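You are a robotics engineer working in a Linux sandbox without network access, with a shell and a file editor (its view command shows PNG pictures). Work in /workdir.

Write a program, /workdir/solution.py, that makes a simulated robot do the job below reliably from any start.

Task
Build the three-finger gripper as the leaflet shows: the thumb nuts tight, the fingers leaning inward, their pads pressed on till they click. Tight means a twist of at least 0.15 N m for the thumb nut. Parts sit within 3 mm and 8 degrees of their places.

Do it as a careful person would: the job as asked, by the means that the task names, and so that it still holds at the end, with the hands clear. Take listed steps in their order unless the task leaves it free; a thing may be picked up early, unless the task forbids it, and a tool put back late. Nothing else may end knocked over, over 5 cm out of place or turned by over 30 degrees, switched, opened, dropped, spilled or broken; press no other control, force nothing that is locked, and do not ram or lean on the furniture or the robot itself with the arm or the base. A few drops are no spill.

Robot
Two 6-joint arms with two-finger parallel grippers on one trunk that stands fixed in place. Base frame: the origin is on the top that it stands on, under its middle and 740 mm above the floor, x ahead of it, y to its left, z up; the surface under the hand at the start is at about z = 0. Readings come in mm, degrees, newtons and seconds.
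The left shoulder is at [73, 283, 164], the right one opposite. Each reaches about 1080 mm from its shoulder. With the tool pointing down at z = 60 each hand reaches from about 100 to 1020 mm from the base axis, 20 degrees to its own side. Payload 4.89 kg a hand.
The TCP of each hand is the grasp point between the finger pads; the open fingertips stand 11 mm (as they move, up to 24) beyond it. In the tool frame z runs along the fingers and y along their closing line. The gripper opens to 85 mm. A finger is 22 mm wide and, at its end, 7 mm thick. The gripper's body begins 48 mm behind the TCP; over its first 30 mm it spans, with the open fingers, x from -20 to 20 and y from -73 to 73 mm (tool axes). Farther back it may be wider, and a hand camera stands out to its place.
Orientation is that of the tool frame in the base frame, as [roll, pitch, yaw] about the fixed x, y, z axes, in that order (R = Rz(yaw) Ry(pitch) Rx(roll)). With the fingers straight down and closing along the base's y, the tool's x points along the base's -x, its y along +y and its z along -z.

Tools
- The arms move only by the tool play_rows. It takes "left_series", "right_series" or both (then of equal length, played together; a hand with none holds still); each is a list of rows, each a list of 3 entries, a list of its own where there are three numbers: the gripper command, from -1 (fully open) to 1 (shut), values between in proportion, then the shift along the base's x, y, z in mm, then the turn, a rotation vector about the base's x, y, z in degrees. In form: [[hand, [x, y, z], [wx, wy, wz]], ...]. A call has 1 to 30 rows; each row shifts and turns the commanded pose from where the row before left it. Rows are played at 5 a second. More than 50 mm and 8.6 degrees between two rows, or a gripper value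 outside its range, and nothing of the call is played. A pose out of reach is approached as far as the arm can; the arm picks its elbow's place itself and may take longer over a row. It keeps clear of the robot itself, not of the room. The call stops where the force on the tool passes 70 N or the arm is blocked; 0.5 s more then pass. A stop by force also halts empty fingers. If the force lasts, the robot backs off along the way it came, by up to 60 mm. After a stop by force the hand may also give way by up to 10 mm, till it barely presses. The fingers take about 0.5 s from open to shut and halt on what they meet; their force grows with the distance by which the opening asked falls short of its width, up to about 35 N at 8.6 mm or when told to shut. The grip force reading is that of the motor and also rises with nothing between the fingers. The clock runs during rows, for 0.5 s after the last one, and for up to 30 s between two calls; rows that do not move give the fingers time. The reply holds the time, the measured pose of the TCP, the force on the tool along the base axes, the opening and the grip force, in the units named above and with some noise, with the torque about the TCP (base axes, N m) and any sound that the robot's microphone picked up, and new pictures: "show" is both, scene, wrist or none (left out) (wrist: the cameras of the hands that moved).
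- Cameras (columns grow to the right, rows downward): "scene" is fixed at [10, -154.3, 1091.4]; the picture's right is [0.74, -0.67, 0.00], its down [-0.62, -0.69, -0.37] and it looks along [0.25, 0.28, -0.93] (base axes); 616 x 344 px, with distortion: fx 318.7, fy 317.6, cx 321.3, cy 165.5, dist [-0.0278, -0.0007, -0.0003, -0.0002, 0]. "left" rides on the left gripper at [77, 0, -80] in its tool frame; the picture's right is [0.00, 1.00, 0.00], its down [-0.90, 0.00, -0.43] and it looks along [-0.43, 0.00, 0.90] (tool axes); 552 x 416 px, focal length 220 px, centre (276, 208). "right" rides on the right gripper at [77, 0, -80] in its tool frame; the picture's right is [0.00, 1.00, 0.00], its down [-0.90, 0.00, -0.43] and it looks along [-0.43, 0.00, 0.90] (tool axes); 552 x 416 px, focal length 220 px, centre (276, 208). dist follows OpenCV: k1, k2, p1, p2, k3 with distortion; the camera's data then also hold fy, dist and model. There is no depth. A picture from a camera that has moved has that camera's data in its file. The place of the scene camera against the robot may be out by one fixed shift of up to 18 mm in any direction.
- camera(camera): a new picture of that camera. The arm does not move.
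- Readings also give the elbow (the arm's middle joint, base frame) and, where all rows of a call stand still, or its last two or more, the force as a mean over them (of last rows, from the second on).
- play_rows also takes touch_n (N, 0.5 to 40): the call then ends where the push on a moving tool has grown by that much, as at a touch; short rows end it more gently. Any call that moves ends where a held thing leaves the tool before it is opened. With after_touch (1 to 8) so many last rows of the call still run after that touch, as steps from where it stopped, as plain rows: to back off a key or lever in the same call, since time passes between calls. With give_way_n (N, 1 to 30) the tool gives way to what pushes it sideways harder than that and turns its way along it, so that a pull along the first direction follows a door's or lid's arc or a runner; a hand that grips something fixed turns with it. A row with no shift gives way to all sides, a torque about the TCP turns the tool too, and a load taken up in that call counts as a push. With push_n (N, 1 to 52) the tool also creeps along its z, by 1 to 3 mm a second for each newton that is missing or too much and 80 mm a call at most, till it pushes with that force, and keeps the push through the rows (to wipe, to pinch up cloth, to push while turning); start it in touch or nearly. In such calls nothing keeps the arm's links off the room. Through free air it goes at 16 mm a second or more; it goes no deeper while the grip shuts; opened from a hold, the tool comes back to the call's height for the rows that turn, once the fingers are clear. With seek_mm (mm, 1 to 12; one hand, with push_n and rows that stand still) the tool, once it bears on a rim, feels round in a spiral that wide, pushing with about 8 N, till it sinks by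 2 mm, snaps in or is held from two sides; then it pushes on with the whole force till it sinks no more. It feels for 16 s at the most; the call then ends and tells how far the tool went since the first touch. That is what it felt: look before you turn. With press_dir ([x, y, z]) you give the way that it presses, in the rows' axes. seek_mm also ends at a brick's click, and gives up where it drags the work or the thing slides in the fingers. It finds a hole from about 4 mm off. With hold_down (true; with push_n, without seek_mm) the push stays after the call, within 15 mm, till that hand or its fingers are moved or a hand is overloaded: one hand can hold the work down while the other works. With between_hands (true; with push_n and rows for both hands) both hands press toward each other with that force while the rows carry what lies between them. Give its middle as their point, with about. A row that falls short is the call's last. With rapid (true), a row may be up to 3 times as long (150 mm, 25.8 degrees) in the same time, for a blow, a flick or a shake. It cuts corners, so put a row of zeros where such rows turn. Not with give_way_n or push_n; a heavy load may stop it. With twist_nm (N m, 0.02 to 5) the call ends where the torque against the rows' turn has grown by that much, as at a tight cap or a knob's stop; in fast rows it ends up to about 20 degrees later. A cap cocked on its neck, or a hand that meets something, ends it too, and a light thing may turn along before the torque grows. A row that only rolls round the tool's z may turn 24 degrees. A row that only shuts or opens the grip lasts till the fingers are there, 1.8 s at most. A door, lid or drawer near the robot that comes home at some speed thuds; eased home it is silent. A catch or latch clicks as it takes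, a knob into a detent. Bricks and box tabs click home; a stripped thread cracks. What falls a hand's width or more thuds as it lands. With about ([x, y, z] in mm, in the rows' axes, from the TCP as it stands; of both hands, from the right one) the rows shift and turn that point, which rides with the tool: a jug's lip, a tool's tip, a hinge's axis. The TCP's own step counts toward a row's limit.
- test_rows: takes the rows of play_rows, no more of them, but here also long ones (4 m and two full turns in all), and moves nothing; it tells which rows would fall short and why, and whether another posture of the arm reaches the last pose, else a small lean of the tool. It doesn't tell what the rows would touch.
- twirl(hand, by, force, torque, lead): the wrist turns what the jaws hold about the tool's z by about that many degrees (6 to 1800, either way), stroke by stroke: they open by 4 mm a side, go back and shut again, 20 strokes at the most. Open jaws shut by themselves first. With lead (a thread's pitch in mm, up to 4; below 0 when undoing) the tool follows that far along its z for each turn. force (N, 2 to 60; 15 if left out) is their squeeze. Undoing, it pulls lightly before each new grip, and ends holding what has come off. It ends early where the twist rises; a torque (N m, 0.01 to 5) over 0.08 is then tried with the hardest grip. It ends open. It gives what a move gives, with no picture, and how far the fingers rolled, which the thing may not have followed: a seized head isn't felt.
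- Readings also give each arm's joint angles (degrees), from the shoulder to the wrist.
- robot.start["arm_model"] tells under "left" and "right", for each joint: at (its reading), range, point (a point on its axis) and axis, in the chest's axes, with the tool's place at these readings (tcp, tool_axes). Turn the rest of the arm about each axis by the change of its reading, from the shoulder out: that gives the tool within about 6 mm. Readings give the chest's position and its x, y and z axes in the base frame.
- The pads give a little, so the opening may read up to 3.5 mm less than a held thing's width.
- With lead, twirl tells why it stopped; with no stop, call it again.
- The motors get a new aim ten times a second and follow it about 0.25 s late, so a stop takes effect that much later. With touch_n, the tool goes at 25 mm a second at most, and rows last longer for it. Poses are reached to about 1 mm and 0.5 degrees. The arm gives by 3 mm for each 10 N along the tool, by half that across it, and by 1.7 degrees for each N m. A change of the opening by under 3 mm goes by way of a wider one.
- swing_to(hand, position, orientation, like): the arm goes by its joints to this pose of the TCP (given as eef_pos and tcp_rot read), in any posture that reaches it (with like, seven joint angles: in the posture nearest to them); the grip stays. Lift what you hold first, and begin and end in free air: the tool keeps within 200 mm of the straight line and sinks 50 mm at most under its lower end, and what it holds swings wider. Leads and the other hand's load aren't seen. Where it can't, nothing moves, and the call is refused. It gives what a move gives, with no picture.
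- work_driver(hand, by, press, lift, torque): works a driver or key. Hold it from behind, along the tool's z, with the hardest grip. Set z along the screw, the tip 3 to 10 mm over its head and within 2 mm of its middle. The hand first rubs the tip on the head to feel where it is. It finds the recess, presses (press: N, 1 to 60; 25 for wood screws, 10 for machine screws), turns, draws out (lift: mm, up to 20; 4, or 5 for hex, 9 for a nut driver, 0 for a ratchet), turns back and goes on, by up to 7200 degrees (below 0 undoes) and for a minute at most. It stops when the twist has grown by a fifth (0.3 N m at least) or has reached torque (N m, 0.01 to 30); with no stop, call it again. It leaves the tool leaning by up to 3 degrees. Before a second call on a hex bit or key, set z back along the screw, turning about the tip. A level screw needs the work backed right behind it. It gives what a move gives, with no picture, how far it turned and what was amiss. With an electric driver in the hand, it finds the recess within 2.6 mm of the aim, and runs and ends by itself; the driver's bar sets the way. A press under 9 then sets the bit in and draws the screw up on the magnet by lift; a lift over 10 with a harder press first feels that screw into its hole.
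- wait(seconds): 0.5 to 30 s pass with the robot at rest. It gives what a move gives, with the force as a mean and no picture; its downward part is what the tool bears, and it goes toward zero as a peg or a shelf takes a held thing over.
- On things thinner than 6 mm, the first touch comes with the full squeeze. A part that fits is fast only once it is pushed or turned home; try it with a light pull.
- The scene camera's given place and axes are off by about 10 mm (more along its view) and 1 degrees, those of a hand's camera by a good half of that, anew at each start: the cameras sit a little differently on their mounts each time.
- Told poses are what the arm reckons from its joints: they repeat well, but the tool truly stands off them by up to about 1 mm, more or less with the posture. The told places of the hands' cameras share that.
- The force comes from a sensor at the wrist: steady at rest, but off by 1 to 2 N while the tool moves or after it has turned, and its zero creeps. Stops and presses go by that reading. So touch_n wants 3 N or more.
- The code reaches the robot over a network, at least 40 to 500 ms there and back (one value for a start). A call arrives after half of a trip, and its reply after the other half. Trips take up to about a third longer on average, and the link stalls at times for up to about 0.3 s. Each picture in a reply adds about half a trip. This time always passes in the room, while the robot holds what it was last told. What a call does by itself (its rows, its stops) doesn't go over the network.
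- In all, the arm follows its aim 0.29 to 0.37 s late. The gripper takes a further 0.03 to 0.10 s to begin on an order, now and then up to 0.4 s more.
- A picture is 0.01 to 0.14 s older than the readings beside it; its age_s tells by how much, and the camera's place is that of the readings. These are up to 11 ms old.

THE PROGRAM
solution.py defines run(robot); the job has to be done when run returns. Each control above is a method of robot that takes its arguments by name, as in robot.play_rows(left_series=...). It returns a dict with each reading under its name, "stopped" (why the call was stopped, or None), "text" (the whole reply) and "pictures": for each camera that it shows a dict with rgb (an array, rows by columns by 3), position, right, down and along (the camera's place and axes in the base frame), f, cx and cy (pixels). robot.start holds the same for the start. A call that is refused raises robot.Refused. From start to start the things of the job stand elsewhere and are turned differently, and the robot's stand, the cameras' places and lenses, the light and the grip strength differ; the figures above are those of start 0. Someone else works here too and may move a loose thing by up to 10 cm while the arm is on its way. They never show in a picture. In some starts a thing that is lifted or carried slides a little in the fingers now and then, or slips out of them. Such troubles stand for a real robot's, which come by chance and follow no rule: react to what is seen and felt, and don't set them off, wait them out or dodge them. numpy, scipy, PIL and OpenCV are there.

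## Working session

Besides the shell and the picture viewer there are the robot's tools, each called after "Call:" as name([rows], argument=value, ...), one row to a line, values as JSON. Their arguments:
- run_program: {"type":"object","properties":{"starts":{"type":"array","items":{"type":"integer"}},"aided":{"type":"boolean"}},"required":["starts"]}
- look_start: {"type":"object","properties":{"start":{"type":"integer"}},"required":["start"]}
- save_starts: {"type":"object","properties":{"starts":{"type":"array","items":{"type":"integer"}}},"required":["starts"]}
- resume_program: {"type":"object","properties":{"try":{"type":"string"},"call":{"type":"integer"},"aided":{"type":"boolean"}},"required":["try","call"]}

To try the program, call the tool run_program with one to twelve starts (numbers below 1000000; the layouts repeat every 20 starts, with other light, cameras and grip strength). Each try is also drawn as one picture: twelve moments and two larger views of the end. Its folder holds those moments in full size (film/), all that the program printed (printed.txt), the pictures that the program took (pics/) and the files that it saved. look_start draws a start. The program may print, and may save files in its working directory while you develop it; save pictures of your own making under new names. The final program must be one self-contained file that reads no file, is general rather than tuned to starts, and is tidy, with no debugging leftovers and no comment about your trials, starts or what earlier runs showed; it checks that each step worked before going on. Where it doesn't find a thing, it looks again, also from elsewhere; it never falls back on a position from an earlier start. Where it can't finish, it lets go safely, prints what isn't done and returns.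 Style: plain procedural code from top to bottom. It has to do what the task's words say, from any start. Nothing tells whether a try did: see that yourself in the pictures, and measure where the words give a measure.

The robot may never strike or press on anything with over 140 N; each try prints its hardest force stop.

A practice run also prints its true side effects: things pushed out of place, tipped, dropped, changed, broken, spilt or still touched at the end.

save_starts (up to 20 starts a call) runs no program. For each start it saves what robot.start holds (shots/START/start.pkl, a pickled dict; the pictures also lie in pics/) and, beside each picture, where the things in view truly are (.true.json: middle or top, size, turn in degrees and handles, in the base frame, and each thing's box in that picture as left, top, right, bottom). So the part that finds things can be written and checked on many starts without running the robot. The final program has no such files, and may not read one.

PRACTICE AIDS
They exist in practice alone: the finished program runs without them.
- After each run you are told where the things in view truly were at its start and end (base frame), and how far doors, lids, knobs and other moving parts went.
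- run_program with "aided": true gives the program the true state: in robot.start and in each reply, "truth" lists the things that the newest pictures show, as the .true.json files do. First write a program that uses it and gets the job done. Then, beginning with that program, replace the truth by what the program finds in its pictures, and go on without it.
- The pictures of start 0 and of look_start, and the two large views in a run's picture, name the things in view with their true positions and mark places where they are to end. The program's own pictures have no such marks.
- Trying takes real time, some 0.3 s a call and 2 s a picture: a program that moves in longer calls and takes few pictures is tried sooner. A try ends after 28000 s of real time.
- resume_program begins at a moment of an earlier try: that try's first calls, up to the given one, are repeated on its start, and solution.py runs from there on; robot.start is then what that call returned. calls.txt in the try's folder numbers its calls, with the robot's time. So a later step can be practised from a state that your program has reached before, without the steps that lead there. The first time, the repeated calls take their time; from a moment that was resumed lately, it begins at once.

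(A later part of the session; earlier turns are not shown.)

Call:
run_program(starts=[0,1,2,4,18,16], aided=true)

```text
start 0: the program ran to its end; ended at 870 s after 454 calls; force stops 0; side effects: none; picture: runs/017_start0/film.png
truly, at the start (base frame, mm): gripper housing middle [265.0, -2.0, 35.0], turned 138.0 degrees; cylinder liner middle [303.0, 157.0, 14.0], turned -131.0 degrees; piston middle [282.0, 289.0, 26.0], turned -153.0 degrees; wedge cone middle [200.0, 358.0, 12.0], turned 100.0 degrees; cover plate middle [301.0, -177.0, 10.0], turned 80.0 degrees; sliding jaw middle [133.0, 138.0, 16.0], turned 176.0 degrees; gripper finger middle [344.0, 255.0, 26.0], turned -86.0 degrees; sliding jaw middle [152.0, 286.0, 16.0], turned 62.0 degrees; gripper finger middle [101.0, 0.0, 26.0], turned 41.0 degrees; sliding jaw middle [374.0, 150.0, 16.0], turned 98.0 degrees; gripper finger middle [78.0, 256.0, 26.0], turned -122.0 degrees; thumb nut middle [418.0, -86.0, 9.0], turned 128.0 degrees; finger pad middle [167.0, -139.0, 10.0], turned -147.0 degrees; thumb nut middle [338.0, -370.0, 9.0], turned -53.0 degrees; finger pad middle [388.0, -278.0, 10.0], turned 141.0 degrees; thumb nut middle [392.0, -219.0, 9.0], turned -122.0 degrees
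truly, at the end (base frame, mm): gripper housing middle [265.0, -2.0, 35.0], turned 138.0 degrees; cylinder liner middle [276.0, -15.0, 26.0], turned -147.0 degrees; wedge cone middle [277.0, -15.0, 52.0], turned -91.0 degrees; cover plate middle [301.0, -177.0, 10.0], turned 80.0 degrees; sliding jaw middle [133.0, 138.0, 16.0], turned 176.0 degrees; gripper finger middle [344.0, 255.0, 26.0], turned -86.0 degrees; sliding jaw middle [152.0, 286.0, 16.0], turned 62.0 degrees; gripper finger middle [101.0, 0.0, 26.0], turned 41.0 degrees; sliding jaw middle [242.0, -8.0, 56.0], turned -102.0 degrees; gripper finger middle [78.0, 256.0, 26.0], turned -122.0 degrees; thumb nut middle [418.0, -86.0, 9.0], turned 128.0 degrees; finger pad middle [167.0, -139.0, 10.0], turned -147.0 degrees; thumb nut middle [338.0, -370.0, 9.0], turned -53.0 degrees; finger pad middle [388.0, -278.0, 10.0], turned 141.0 degrees; thumb nut middle [392.0, -219.0, 9.0], turned -122.0 degrees; finger pad middle [271.0, -409.0, 10.0], turned -166.0 degrees
Trying again: the left hand did not get to its aim (stopped in row 9 (left hand): the held thing left the tool; the commanded pose is now the measured one).
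Trying again: the jaw is not where it was.
Trying again: the jaw is not where it was.
Trying again: the jaw is not where it was.
Trying again: the jaw is not where it was.
Trying again: the jaw is not where it was.
Trying again: the jaw is not where it was.
Trying again: the jaw is not where it was.
Trying again: the jaw is not where it was.
Trying again: the jaw is not where it was.
Trying again: the jaw is not where it was.
Trying again: the jaw is not where it was.
Trying again: the jaw is not where it was.
tall(kind, *a)
  File "solution.py", line 1187, in install
    raise Trouble(f'no {kind} could be fitted')
<run_path>.Trouble: no jaw could be fitted

start 1: the program ran to its end; ended at 1665 s after 767 calls; force stops 0; side effects: none; picture: runs/017_start1/film.png
truly, at the start (base frame, mm): gripper housing middle [327.0, 25.0, 35.0], turned -158.0 degrees; cylinder liner middle [387.0, 290.0, 14.0], turned -129.0 degrees; piston middle [454.0, 83.0, 26.0], turned 89.0 degrees; wedge cone middle [462.0, -44.0, 12.0], turned 51.0 degrees; cover plate middle [474.0, -171.0, 10.0], turned -62.0 degrees; sliding jaw middle [204.0, 119.0, 16.0], turned 116.0 degrees; gripper finger middle [460.0, 417.0, 26.0], turned -164.0 degrees; sliding jaw middle [219.0, 348.0, 16.0], turned -77.0 degrees; gripper finger middle [264.0, 375.0, 26.0], turned 173.0 degrees; sliding jaw middle [482.0, 16.0, 16.0], turned 43.0 degrees; gripper finger middle [476.0, 352.0, 26.0], turned 166.0 degrees; thumb nut middle [368.0, -355.0, 9.0], turned -179.0 degrees; finger pad middle [228.0, -294.0, 10.0], turned 97.0 degrees; thumb nut middle [251.0, -393.0, 9.0], turned -41.0 degrees; finger pad middle [473.0, -347.0, 10.0], turned -42.0 degrees; thumb nut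 middle [432.0, -269.0, 9.0], turned -141.0 degrees
truly, at the end (base frame, mm): gripper housing middle [327.0, 25.0, 35.0], turned -158.0 degrees; cylinder liner middle [343.0, 30.0, 26.0], turned -169.0 degrees; piston middle [343.0, 30.0, 38.0], turned 81.0 degrees; wedge cone middle [343.0, 30.0, 52.0], turned 72.0 degrees; cover plate middle [474.0, -171.0, 10.0], turned -62.0 degrees; sliding jaw middle [321.0, 3.0, 56.0], turned -38.0 degrees; gripper finger middle [460.0, 417.0, 26.0], turned -164.0 degrees; sliding jaw middle [219.0, 348.0, 16.0], turned -77.0 degrees; gripper finger middle [264.0, 375.0, 26.0], turned 173.0 degrees; sliding jaw middle [330.0, 61.0, 56.0], turned -158.0 degrees; gripper finger middle [476.0, 352.0, 26.0], turned 166.0 degrees; thumb nut middle [368.0, -355.0, 9.0], turned -179.0 degrees; finger pad middle [228.0, -294.0, 10.0], turned 97.0 degrees; thumb nut middle [251.0, -393.0, 9.0], turned -41.0 degrees; finger pad middle [473.0, -347.0, 10.0], turned -42.0 degrees; thumb nut middle [432.0, -269.0, 9.0], turned -141.0 degrees
Trying again: the jaw is not where it was.
Trying again: the jaw is not where it was.
Trying again: the jaw is not where it was.
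Trying again: the jaw is not where it was.
Trying again: the jaw is not where it was.
Trying again: the jaw is not where it was.
Trying again: the jaw is not where it was.
Trying again: the jaw is not where it was.
Trying again: the jaw is not where it was.
Trying again: the jaw is not where it was.
Trying again: the jaw is not where it was.
Trying again: the jaw is not where it was.
Trying again: the jaw is not where it was.
tall(kind, *a)
  File "solution.py", line 1187, in install
    raise Trouble(f'no {kind} could be fitted')
<run_path>.Trouble: no jaw could be fitted

start 2: the program ran to its end; ended at 770 s after 749 calls; force stops 0; side effects: gr jaw0 is still touched; picture: runs/017_start2/film.png
truly, at the start (base frame, mm): gripper housing middle [155.0, -193.0, 35.0], turned 39.0 degrees; cylinder liner middle [207.0, 120.0, 14.0], turned 47.0 degrees; piston middle [552.0, 294.0, 26.0], turned -117.0 degrees; wedge cone middle [300.0, 110.0, 12.0], turned -84.0 degrees; cover plate middle [421.0, -219.0, 10.0], turned -89.0 degrees; sliding jaw middle [268.0, -13.0, 16.0], turned -121.0 degrees; gripper finger middle [194.0, 280.0, 26.0], turned 3.0 degrees; sliding jaw middle [437.0, 130.0, 16.0], turned 108.0 degrees; gripper finger middle [441.0, 17.0, 26.0], turned 6.0 degrees; sliding jaw middle [365.0, 141.0, 16.0], turned 60.0 degrees; gripper finger middle [599.0, 118.0, 26.0], turned 161.0 degrees; thumb nut middle [412.0, -335.0, 9.0], turned -135.0 degrees; finger pad middle [339.0, -224.0, 10.0], turned 15.0 degrees; thumb nut middle [232.0, -419.0, 9.0], turned -119.0 degrees; finger pad middle [463.0, -345.0, 10.0], turned 151.0 degrees; thumb nut middle [317.0, -351.0, 9.0], turned 31.0 degrees
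truly, at the end (base frame, mm): gripper housing middle [155.0, -193.0, 35.0], turned 39.0 degrees; cylinder liner middle [141.0, -202.0, 26.0], turned 23.0 degrees; piston middle [141.0, -203.0, 38.0], turned -167.0 degrees; wedge cone middle [141.0, -203.0, 52.0], turned -135.0 degrees; cover plate middle [421.0, -219.0, 10.0], turned -89.0 degrees; sliding jaw middle [331.0, -10.0, 86.0], turned -60.0 degrees; gripper finger middle [194.0, 280.0, 26.0], turned 3.0 degrees; sliding jaw middle [367.0, 82.0, 16.0], turned 107.0 degrees; gripper finger middle [441.0, 17.0, 26.0], turned 6.0 degrees; sliding jaw middle [153.0, -170.0, 56.0], turned 159.0 degrees; gripper finger middle [599.0, 118.0, 26.0], turned 161.0 degrees; thumb nut middle [412.0, -335.0, 9.0], turned -135.0 degrees; finger pad middle [339.0, -224.0, 10.0], turned 15.0 degrees; finger pad middle [463.0, -345.0, 10.0], turned 151.0 degrees; leaflet middle [633.0, -223.0, 133.0], turned -99.0 degrees; parts bin middle [668.0, 420.0, 63.0], turned -90.0 degrees
Trying again: the jaw is not where it was.
tall(kind, *a)
  File "solution.py", line 1187, in install
    raise Trouble(f'no {kind} could be fitted')
<run_path>.Trouble: no jaw could be fitted

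start 4: the program ran to its end; ended at 868 s after 469 calls; force stops 0; side effects: none; picture: runs/017_start4/film.png
truly, at the start (base frame, mm): gripper housing middle [341.0, -107.0, 35.0], turned -97.0 degrees; cylinder liner middle [209.0, 52.0, 14.0], turned -142.0 degrees; piston middle [442.0, 308.0, 26.0], turned -97.0 degrees; wedge cone middle [405.0, 135.0, 12.0], turned -10.0 degrees; cover plate middle [188.0, -75.0, 10.0], turned -82.0 degrees; sliding jaw middle [503.0, 327.0, 16.0], turned -27.0 degrees; gripper finger middle [189.0, 240.0, 26.0], turned 2.0 degrees; sliding jaw middle [260.0, 429.0, 16.0], turned -54.0 degrees; gripper finger middle [497.0, 57.0, 26.0], turned -39.0 degrees; sliding jaw middle [557.0, 200.0, 16.0], turned 24.0 degrees; gripper finger middle [125.0, 52.0, 26.0], turned -92.0 degrees; thumb nut middle [481.0, 105.0, 9.0], turned -175.0 degrees; finger pad middle [149.0, -286.0, 10.0], turned -105.0 degrees; thumb nut middle [222.0, -307.0, 9.0], turned 99.0 degrees; finger pad middle [484.0, -139.0, 10.0], turned 74.0 degrees; thumb nut middle [513.0, -233.0, 9.0], turned 162.0 degrees
truly, at the end (base frame, mm): gripper housing middle [341.0, -107.0, 35.0], turned -97.0 degrees; cylinder liner middle [345.0, -91.0, 26.0], turned 129.0 degrees; piston middle [345.0, -92.0, 38.0], turned -160.0 degrees; wedge cone middle [345.0, -92.0, 52.0], turned -47.0 degrees; cover plate middle [188.0, -75.0, 10.0], turned -82.0 degrees; sliding jaw middle [358.0, -124.0, 56.0], turned 23.0 degrees; gripper finger middle [189.0, 240.0, 26.0], turned 2.0 degrees; sliding jaw middle [260.0, 429.0, 16.0], turned -54.0 degrees; gripper finger middle [497.0, 57.0, 26.0], turned -39.0 degrees; sliding jaw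 middle [311.0, -88.0, 56.0], turned -97.0 degrees; thumb nut middle [481.0, 105.0, 9.0], turned -175.0 degrees; finger pad middle [149.0, -286.0, 10.0], turned -105.0 degrees; thumb nut middle [222.0, -307.0, 9.0], turned 99.0 degrees; finger pad middle [484.0, -139.0, 10.0], turned 74.0 degrees; thumb nut middle [513.0, -233.0, 9.0], turned 162.0 degrees; finger pad middle [398.0, -301.0, 10.0], turned -70.0 degrees
Trying again: the liner is not where it was.
Trying again: the left hand did not get to its aim (stopped in row 7 (left hand): the held thing left the tool; the commanded pose is now the measured one).
Trying again: the jaw is not where it was.
Trying again: the jaw is not where it was.
Trying again: the jaw is not where it was.
Trying again: the jaw is not where it was.
Trying again: the jaw is not where it was.
Trying again: the jaw is not where it was.
Trying again: the jaw is not where it was.
Trying again: the jaw is not where it was.
Trying again: the jaw is not where it was.
Trying again: the jaw is not where it was.
Trying again: the jaw is not where it was.
Trying again: the jaw is not where it was.
tall(kind, *a)
  File "solution.py", line 1187, in install
    raise Trouble(f'no {kind} could be fitted')
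<run_path>.Trouble: no jaw could be fitted

start 18: the program ran to its end; ended at 216 s after 113 calls; force stops 0; side effects: none; picture: runs/017_start18/film.png
truly, at the start (base frame, mm): cylinder liner middle [252.0, 1.0, 14.0], turned 171.0 degrees; piston middle [426.0, -14.0, 26.0], turned -27.0 degrees; wedge cone middle [211.0, 150.0, 12.0], turned 87.0 degrees; cover plate middle [439.0, -387.0, 10.0], turned 69.0 degrees; sliding jaw middle [346.0, 82.0, 16.0], turned 135.0 degrees; gripper finger middle [447.0, 146.0, 26.0], turned 26.0 degrees; sliding jaw middle [362.0, 268.0, 16.0], turned 83.0 degrees; gripper finger middle [423.0, 255.0, 26.0], turned 30.0 degrees; sliding jaw middle [501.0, 124.0, 16.0], turned 109.0 degrees; gripper finger middle [244.0, 203.0, 26.0], turned -58.0 degrees; thumb nut middle [480.0, -272.0, 9.0], turned 17.0 degrees; finger pad middle [337.0, -165.0, 10.0], turned -17.0 degrees; thumb nut middle [288.0, -123.0, 9.0], turned 156.0 degrees; finger pad middle [377.0, -91.0, 10.0], turned -172.0 degrees; magnifying glass middle [638.0, -570.0, 9.0], turned -70.0 degrees; leaflet middle [637.0, -69.0, 133.0], turned -91.0 degrees
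truly, at the end (base frame, mm): gripper housing middle [96.0, -149.0, 35.0], turned 3.0 degrees; cylinder liner middle [80.0, -149.0, 26.0], turned 137.0 degrees; piston middle [426.0, -14.0, 26.0], turned -27.0 degrees; wedge cone middle [211.0, 150.0, 12.0], turned 87.0 degrees; cover plate middle [439.0, -387.0, 10.0], turned 69.0 degrees; sliding jaw middle [346.0, 82.0, 16.0], turned 135.0 degrees; gripper finger middle [447.0, 146.0, 26.0], turned 26.0 degrees; sliding jaw middle [362.0, 268.0, 16.0], turned 83.0 degrees; gripper finger middle [423.0, 255.0, 26.0], turned 30.0 degrees; sliding jaw middle [501.0, 124.0, 16.0], turned 109.0 degrees; gripper finger middle [244.0, 203.0, 26.0], turned -58.0 degrees; thumb nut middle [480.0, -272.0, 9.0], turned 17.0 degrees; finger pad middle [337.0, -165.0, 10.0], turned -17.0 degrees; thumb nut middle [168.0, -274.0, 9.0], turned -76.0 degrees; finger pad middle [212.0, -195.0, 10.0], turned -164.0 degrees; thumb nut middle [288.0, -123.0, 9.0], turned 156.0 degrees
Trying again: the left hand did not get to its aim (out of reach).
Trying again: the left hand did not get to its aim (out of reach).
Trying again: the left hand did not get to its aim (out of reach).
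Trying again: the left hand did not get to its aim (out of reach).
Trying again: the left hand did not get to its aim (out of reach).
Trying again: the left hand did not get to its aim (out of reach).
Trying again: the left hand did not get to its aim (out of reach).
Trying again: the left hand did not get to its aim (out of reach).
Trying again: the left hand did not get to its aim (out of reach).
Trying again: the left hand did not get to its aim (out of reach).
Trying again: the left hand did not get to its aim (out of reach).
Trying again: the left hand did not get to its aim (out of reach).
l(kind, *a)
  File "solution.py", line 1187, in install
    raise Trouble(f'no {kind} could be fitted')
<run_path>.Trouble: no piston could be fitted

start 16: the program ran to its end; ended at 1490 s after 730 calls; force stops 0; side effects: none; picture: runs/017_start16/film.png
truly, at the start (base frame, mm): gripper housing middle [175.0, 51.0, 35.0], turned -174.0 degrees; cylinder liner middle [444.0, 63.0, 14.0], turned 76.0 degrees; piston middle [131.0, 200.0, 26.0], turned 101.0 degrees; wedge cone middle [392.0, -6.0, 12.0], turned 26.0 degrees; cover plate middle [161.0, -149.0, 10.0], turned 167.0 degrees; sliding jaw middle [347.0, 118.0, 16.0], turned -52.0 degrees; sliding jaw middle [265.0, 216.0, 16.0], turned -140.0 degrees; gripper finger middle [324.0, 258.0, 26.0], turned -123.0 degrees; sliding jaw middle [325.0, 394.0, 16.0], turned 65.0 degrees; gripper finger middle [441.0, 380.0, 26.0], turned -43.0 degrees; thumb nut middle [373.0, -212.0, 9.0], turned 173.0 degrees; finger pad middle [485.0, -180.0, 10.0], turned 117.0 degrees; thumb nut middle [336.0, -439.0, 9.0], turned -95.0 degrees; finger pad middle [176.0, -232.0, 10.0], turned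 -132.0 degrees; thumb nut middle [391.0, -77.0, 9.0], turned -81.0 degrees; finger pad middle [312.0, -85.0, 10.0], turned 61.0 degrees
truly, at the end (base frame, mm): gripper housing middle [176.0, 50.0, 35.0], turned -176.0 degrees; piston middle [192.0, 49.0, 38.0], turned 76.0 degrees; wedge cone middle [192.0, 49.0, 52.0], turned 30.0 degrees; cover plate middle [193.0, 39.0, 62.0], turned -176.0 degrees; gripper finger middle [226.0, 33.0, 85.0], turned 65.0 degrees; sliding jaw middle [163.0, 31.0, 56.0], turned -56.0 degrees; gripper finger middle [161.0, 29.0, 85.0], turned -55.0 degrees; sliding jaw middle [224.0, 34.0, 56.0], turned 65.0 degrees; gripper finger middle [189.0, 88.0, 85.0], turned -176.0 degrees; thumb nut middle [195.0, 6.0, 66.0], turned -150.0 degrees; finger pad middle [169.0, 35.0, 111.0], turned 180.0 degrees; thumb nut middle [229.0, 74.0, 66.0], turned -116.0 degrees; finger pad middle [190.0, 78.0, 111.0], turned -127.0 degrees; thumb nut middle [153.0, 69.0, 66.0], turned -132.0 degrees; finger pad middle [217.0, 37.0, 111.0], turned 95.0 degrees; parts bin middle [618.0, 520.0, 63.0], turned -90.0 degrees
Trying again: the fingers did not close on the finger.
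```

```bash
cd /workdir; wc -l src/*.py; cat src/10_shapes.py src/20_fit.py
```

```text
  205 src/10_shapes.py
  134 src/20_fit.py
  179 src/30_colour.py
  214 src/40_move.py
   84 src/50_survey.py
  186 src/60_handle.py
  197 src/70_build.py
 1199 total
"""Builds the three-finger gripper in the leaflet's order.

Lengths are in mm and angles in degrees. A pose is a 4 x 4 matrix. A part's own frame has
its origin in the middle of its foot and z up when it stands as it is fitted.
"""
import functools
import math

import cv2
import numpy as np
from scipy import ndimage
from scipy.spatial.transform import Rotation


# ---------------------------------------------------------------- poses

def shift(x=0.0, y=0.0, z=0.0):
    pose = np.eye(4)
    pose[:3, 3] = x, y, z
    return pose


def turn(x=0.0, y=0.0, z=0.0):
    pose = np.eye(4)
    pose[:3, :3] = cv2.Rodrigues(np.radians([x, y, z]))[0]
    return pose


def turn_of(pose):
    return Rotation.from_matrix(pose[:3, :3]).as_rotvec(degrees=True)


def inverse(pose):
    return np.linalg.inv(pose)


def apply(pose, points):
    return np.asarray(points, float) @ pose[:3, :3].T + pose[:3, 3]


def unit(vectors):
    return vectors / (np.linalg.norm(vectors, axis=-1, keepdims=True) + 1e-12)


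def wrap(angle, period=360):
    return (angle + period / 2) % period - period / 2


def heading(pose):
    return math.degrees(math.atan2(pose[1, 0], pose[0, 0]))


def lean(pose):
    return math.degrees(math.acos(np.clip(pose[2, 2], -1, 1)))


def apart(a, b):
    return math.hypot(a[0, 3] - b[0, 3], a[1, 3] - b[1, 3])


# ---------------------------------------------------------------- the kit

def rod(z0, z1, radius, top=None, x=0, angle=0, cut=False):
    """An upright cylinder or cone."""
    return dict(round=True, z=(z0, z1), size=np.array([radius, top or radius], float),
                pose=turn(z=angle) @ shift(x), cut=cut)


def block(z0, z1, foot, top=None, angle=0, cut=False):
    """A block between two rectangles, each given as (least x, greatest x, half width)."""
    return dict(round=False, z=(z0, z1), size=np.array([foot, top or foot], float),
                pose=turn(z=angle), cut=cut)


STUDS = (0, 120, 240)
SLOTS = (60, 180, 300)
SHAPES = {
    'housing': [rod(0, 52, 56), rod(12, 52, 22.5, cut=True)]
    + [block(40, 52, (15, 52, 8.5), angle=a, cut=True) for a in SLOTS]
    + [rod(52, 69, 2.4, x=44, angle=a) for a in STUDS],
    'liner': [rod(0, 28, 21.8), rod(0, 28, 19.1, cut=True)],
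    'piston': [rod(0, 14, 18.4), rod(14, 28, 8), rod(28, 52.3, 4.9)],
    'cone': [rod(0, 3, 16), rod(3, 9, 16, 10), rod(9, 23.6, 10), rod(0, 23.6, 5.6, cut=True)],
    'jaw': [block(0, 12, (-17, 17, 8)), block(12, 32, (3.6, 15.6, 4.9))],
    'plate': [rod(0, 5, 33), rod(5, 18.8, 14.4)]
    + [block(0, 5, (20, 44, 10.5), angle=a) for a in STUDS]
    + [rod(0, 5, 10.5, x=44, angle=a) for a in STUDS]
    + [rod(0, 5, 3.6, x=44, angle=a, cut=True) for a in STUDS] + [rod(0, 18.8, 11, cut=True)],
    'nut': [rod(0, 5, 6.5), rod(5, 18, 10.2), rod(0, 18, 3.3, cut=True)],
    'finger': [block(0, 17, (-10, 10, 9)), block(17, 38, (-10, 10, 7), (7, 21, 7)),
               block(38, 43, (7, 21, 7)), rod(43, 52, 3, x=14)],
    'pad': [rod(0, 17.5, 8.4), rod(17.5, 19, 8.4, 7), rod(0, 10, 3.5, cut=True)],
}
ROUND = ('liner', 'piston', 'cone', 'nut', 'pad')
PERIOD = {'housing': 120, 'plate': 120, 'jaw': 360, 'finger': 360}
# The turns about x or y after which a part can lie still other than upright.
FALLEN = {'housing': [], 'liner': [(0, 90)], 'piston': [(0, 90), (0, 109)], 'cone': [(0, 106), (0, 180)],
          'jaw': [(90, 0), (-90, 0), (0, 90), (0, -90), (0, -136)], 'plate': [(0, 180)],
          'nut': [(0, 90), (0, 53), (0, 180)], 'pad': [(0, 90), (0, 180)],
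          'finger': [(94, 0), (-94, 0), (0, 74), (0, -121)]}


def inside(kind, points):
    solid = np.zeros(points.shape[:-1], bool)
    for piece in SHAPES[kind]:
        z0, z1 = piece['z']
        level = (points[..., 2] >= z0) & (points[..., 2] <= z1)
        x, y, z = apply(inverse(piece['pose']), points[level]).T
        foot, top = piece['size']
        size = foot + np.multiply.outer((z - z0) / (z1 - z0), top - foot)
        if piece['round']:
            level[level] = np.hypot(x, y) <= size
        else:
            level[level] = (x >= size[:, 0]) & (x <= size[:, 1]) & (abs(y) <= size[:, 2])
        solid[level] = not piece['cut']
    return solid


def line(a, b):
    """Points along a straight edge, each followed by the edge's direction."""
    count = max(2, int(np.linalg.norm(b - a) / 1.3))
    points = a + np.outer((np.arange(count) + 0.5) / count, b - a)
    return np.hstack([points, np.tile(unit(b - a), (count, 1))])


def solid_share(kind, edge):
    """How much of a tiny ring round each edge point lies within the part."""
    across = unit(np.cross(edge[:, 3:], [0.31, 0.47, 0.83]))
    angles = np.arange(24)[:, None, None] * np.pi / 12
    ring = across * np.cos(angles) + np.cross(edge[:, 3:], across) * np.sin(angles)
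    return inside(kind, edge[:, :3] + 0.15 * ring).mean(0)


@functools.cache
def creases(kind):
    edges = []
    for piece in SHAPES[kind]:
        corners = []
        for z, size in zip(piece['z'], piece['size']):
            if piece['round']:
                a = np.linspace(0, 2 * np.pi, max(12, int(4.8 * size)), endpoint=False)
                circle = np.c_[size * np.cos(a), size * np.sin(a), z + 0 * a] + piece['pose'][:3, 3]
                edges.append(np.c_[circle, -np.sin(a), np.cos(a), 0 * a])
            else:
                x0, x1, y = size
                corners.append(apply(piece['pose'], [[x0, -y, z], [x1, -y, z], [x1, y, z], [x0, y, z]]))
                edges += [line(corners[-1][i - 1], corners[-1][i]) for i in range(4)]
        edges += [line(a, b) for a, b in zip(*corners)]
    edge = np.vstack(edges)
    share = solid_share(kind, edge)
    return edge[(share > 0.05) & (share < 0.95) & (abs(share - 0.5) > 0.05)]


def outline(kind, eye):
    """The edges that an eye at this place in the part's frame sees."""
    flanks = [np.empty((0, 6))]
    for piece in SHAPES[kind]:
        (z0, z1), (foot, top), axis = piece['z'], piece['size'], piece['pose'][:3, 3]
        if not piece['round'] or piece['cut']:
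            continue
        x, y, z = eye - axis
        graze = (foot + (top - foot) * (z - z0) / (z1 - z0)) / (math.hypot(x, y) + 1e-9)
        for side in (-1, 1) if abs(graze) < 1 else ():
            a = math.atan2(y, x) + side * math.acos(graze)
            out = np.array([math.cos(a), math.sin(a), 0])
            flanks.append(line(axis + foot * out + [0, 0, z0], axis + top * out + [0, 0, z1]))
    flank = np.vstack(flanks)
    edge = np.vstack([creases(kind), flank[solid_share(kind, flank) < 0.8]])
    steps = np.r_[0.6:6:0.8, 6:70:2][:, None, None]
    return edge[~inside(kind, edge[:, :3] + steps * unit(eye - edge[:, :3])).any(0)]


def grain(kind):
    return {'housing': 2.5, 'plate': 1.6}.get(kind, 1.0)


@functools.cache
def skin(kind):
    """Points all over the part's surface, and the outward normals there."""
    step = grain(kind)
    low, high = creases(kind)[:, :3].min(0), creases(kind)[:, :3].max(0)
    axes = [np.arange(a - 2.5 * step, b + 3 * step, step) for a, b in zip(low, high)]
    grid = np.stack(np.meshgrid(*axes, indexing='ij'), -1)
    solid = inside(kind, grid)
    surface = solid & ~ndimage.binary_erosion(solid, np.ones((3, 3, 3)))
    slope = np.stack(np.gradient(ndimage.gaussian_filter(solid.astype(float), 0.7)), -1)
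    return grid[surface], -unit(slope[surface])


@functools.cache
def middle(kind):
    """The centre of mass."""
    low, high = creases(kind)[:, :3].min(0), creases(kind)[:, :3].max(0)
    grid = np.stack(np.meshgrid(*np.linspace(low, high, 40).T), -1)
    return grid[inside(kind, grid)].mean(0) * [kind in ('jaw', 'finger'), 0, 1]


@functools.cache
def rests(kind):
    """The poses in which the part can lie on a table, its middle over the origin; upright first."""
    poses = []
    for about_x, about_y in [(0, 0), *FALLEN[kind]]:
        pose = turn(about_x, about_y) @ shift(*-middle(kind))
        poses.append(shift(z=-apply(pose, creases(kind)[:, :3])[:, 2].min()) @ pose)
    return poses
# ---------------------------------------------------------------- fitting shapes to pictures

MOUNT = {}      # per hand: how the camera truly sits against its told place


def make_view(hand, picture, tool, opening):
    told = np.eye(4)
    told[:3] = np.c_[picture['right'], picture['down'], picture['along'], picture['position']]
    rgb = np.asarray(picture['rgb'])
    view = dict(hand=hand, told=told, tool=tool, opening=opening, rgb=rgb, f=picture['f'],
                centre=np.array([picture['cx'], picture['cy']]) - 0.5,
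                tone=cv2.GaussianBlur(16 * np.sqrt(rgb.astype(np.float32)), (0, 0), 0.7))
    view['free'] = in_sight(view)
    view['colours'] = sort_colours(view)
    return view


def nudge(x):
    return shift(*x[:3]) @ turn(*x[3:6])


def camera(view):
    return view['told'] @ MOUNT[view['hand']]


def project(view, points, eye=None):
    local = apply(inverse(camera(view) if eye is None else eye), points)
    return local[..., :2] / np.maximum(local[..., 2:], 1) * view['f'] + view['centre']


def on_plane(view, pixels, z):
    eye = camera(view)
    flat = (np.asarray(pixels, float) - view['centre']) / view['f']
    rays = flat @ eye[:3, :2].T + eye[:3, 2]
    return eye[:3, 3] + rays * (z - eye[2, 3]) / np.minimum(rays[..., 2:], -0.05)


def tip_reach(opening):
    """How far the fingertips stand beyond the TCP."""
    return math.sqrt(57.5 ** 2 - (opening / 2 - 5.5) ** 2) - 33


def in_sight(view):
    """The pixels that the hand's own fingers do not cover."""
    mask = np.ones(view['rgb'].shape[:2], np.uint8)
    gap, tip = view['opening'] / 2 - 1, tip_reach(view['opening']) + 1.5
    for side in (-1, 1):
        for depth, inner, outer, z0, z1 in ((12, gap, gap + 17, tip, tip - 42),
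                                            (21, gap + 4, gap + 36, tip - 36, tip - 60),
                                            (22, 0, 76, -48, -60), (21, gap + 4, 76, tip - 50, -60)):
            corners = [[x, side * y, z] for x in (-depth, depth) for y in (inner, outer) for z in (z0, z1)]
            pixels = project(view, apply(view['tool'], corners))
            cv2.fillConvexPoly(mask, cv2.convexHull(np.round(pixels).astype(np.int32)), 0)
    mask[:3] = mask[-3:] = mask[:, :3] = mask[:, -3:] = 0
    return mask


def sample(image, pixels, how=cv2.INTER_LINEAR):
    return cv2.remap(image, pixels.astype(np.float32), None, how)


def find_edges(view, kind, pose, reach, others=()):
    """For each visible edge point of the shape: the picture's edge within reach pixels of it."""
    eye = camera(view)[:3, 3]
    edge = outline(kind, apply(inverse(pose), eye))
    points = apply(pose, edge[:, :3])
    pixels = project(view, points)
    seen = sample(view['free'], pixels[None], cv2.INTER_NEAREST)[0] > 0
    rays = points + np.r_[1.5:70:1.5][:, None, None] * unit(eye - points)
    for other, place in others:
        seen &= ~inside(other, apply(inverse(place), rays)).any(0)
    if seen.sum() < 8:
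        return None
    edge, pixels = edge[seen], pixels[seen]
    along = project(view, apply(pose, edge[:, :3] + 0.1 * edge[:, 3:])) - pixels
    length = np.linalg.norm(along, axis=1)
    along = unit(along)
    normal = along[:, ::-1] * [1, -1]
    steps = np.arange(-reach - 1, reach + 1.01, 0.5)
    across = pixels[:, None] + normal[:, None] * steps[:, None]
    profile = sum(sample(view['tone'], across + k * along[:, None], cv2.INTER_CUBIC) for k in (-1, 0, 1)) / 3
    slope = np.linalg.norm(profile[:, 2:] - profile[:, :-2], axis=2)
    before, here, after, steps = slope[:, :-2], slope[:, 1:-1], slope[:, 2:], steps[2:-2]
    peaks = here * (here >= before) * (here >= after)
    best = np.arange(len(edge)), (peaks * np.exp(-(steps / reach) ** 2)).argmax(1)
    bend = np.minimum(before[best] - 2 * here[best] + after[best], -1e-6)
    offset = steps[best[1]] + 0.25 * np.clip((before[best] - after[best]) / bend, -1, 1)
    return dict(view=view, points=points[seen], normal=normal, offset=offset,
                found=pixels + normal * offset[:, None], length=length / length.max(),
                strength=np.clip((peaks[best] - 2) / 12, 0, 1))


def fit(group, views, slack, reaches=(4, 3, 2, 1.5), frame=None, others=(), mount_slack=(0,) * 6):
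    """Moves a rigid group of (kind, pose) onto the edges in the views.

    slack tells how far it may well be off along and about the axes of frame; others may hide it.
    With mount_slack the seat of the camera is corrected too. Gives the motion and the share of
    the edges that were found.
    """
    frame = shift(*group[0][1][:3, 3]) if frame is None else frame
    scale = np.r_[slack, mount_slack]
    free, x = np.flatnonzero(scale), np.zeros(12)
    seats, motion = dict(MOUNT), np.eye(4)

    def misses(x):
        change = frame @ nudge(x[:6]) @ inverse(motion @ frame)
        return np.concatenate([
            ((project(m['view'], apply(change, m['points']),
                      m['view']['told'] @ seats[m['view']['hand']] @ nudge(x[6:]))
              - m['found']) * m['normal']).sum(1) for m in matches])

    for reach in reaches:
        moved = [(kind, motion @ pose) for kind, pose in group]
        matches = [find_edges(view, *member, reach, moved[:i] + moved[i + 1:] + list(others))
                   for view in views for i, member in enumerate(moved)]
        matches = [m for m in matches if m]
        if not matches:
            return motion, 0.0
        strength = np.concatenate([m['strength'] for m in matches])
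        length = np.concatenate([m['length'] for m in matches])
        miss = misses(x)
        slopes = np.array([misses(x + 1e-3 * np.eye(12)[i]) - miss for i in free]).T / 1e-3
        step = np.zeros(len(free))
        for _ in range(10):
            weight = strength * length / (1 + ((miss + slopes @ step) / (0.3 * reach)) ** 2)
            system = slopes.T @ (slopes * weight[:, None]) + np.diag(scale[free] ** -2.0)
            step = -np.linalg.solve(system, slopes.T @ (weight * miss) + x[free] / scale[free] ** 2)
        x[free] += step
        motion = frame @ nudge(x[:6]) @ inverse(frame)
        MOUNT[views[0]['hand']] = seats[views[0]['hand']] @ nudge(x[6:])
    close = np.exp(-((miss + slopes @ step) / 1.2) ** 2)
    return motion, float(np.average(close * np.minimum(2 * strength, 1), weights=length))
```

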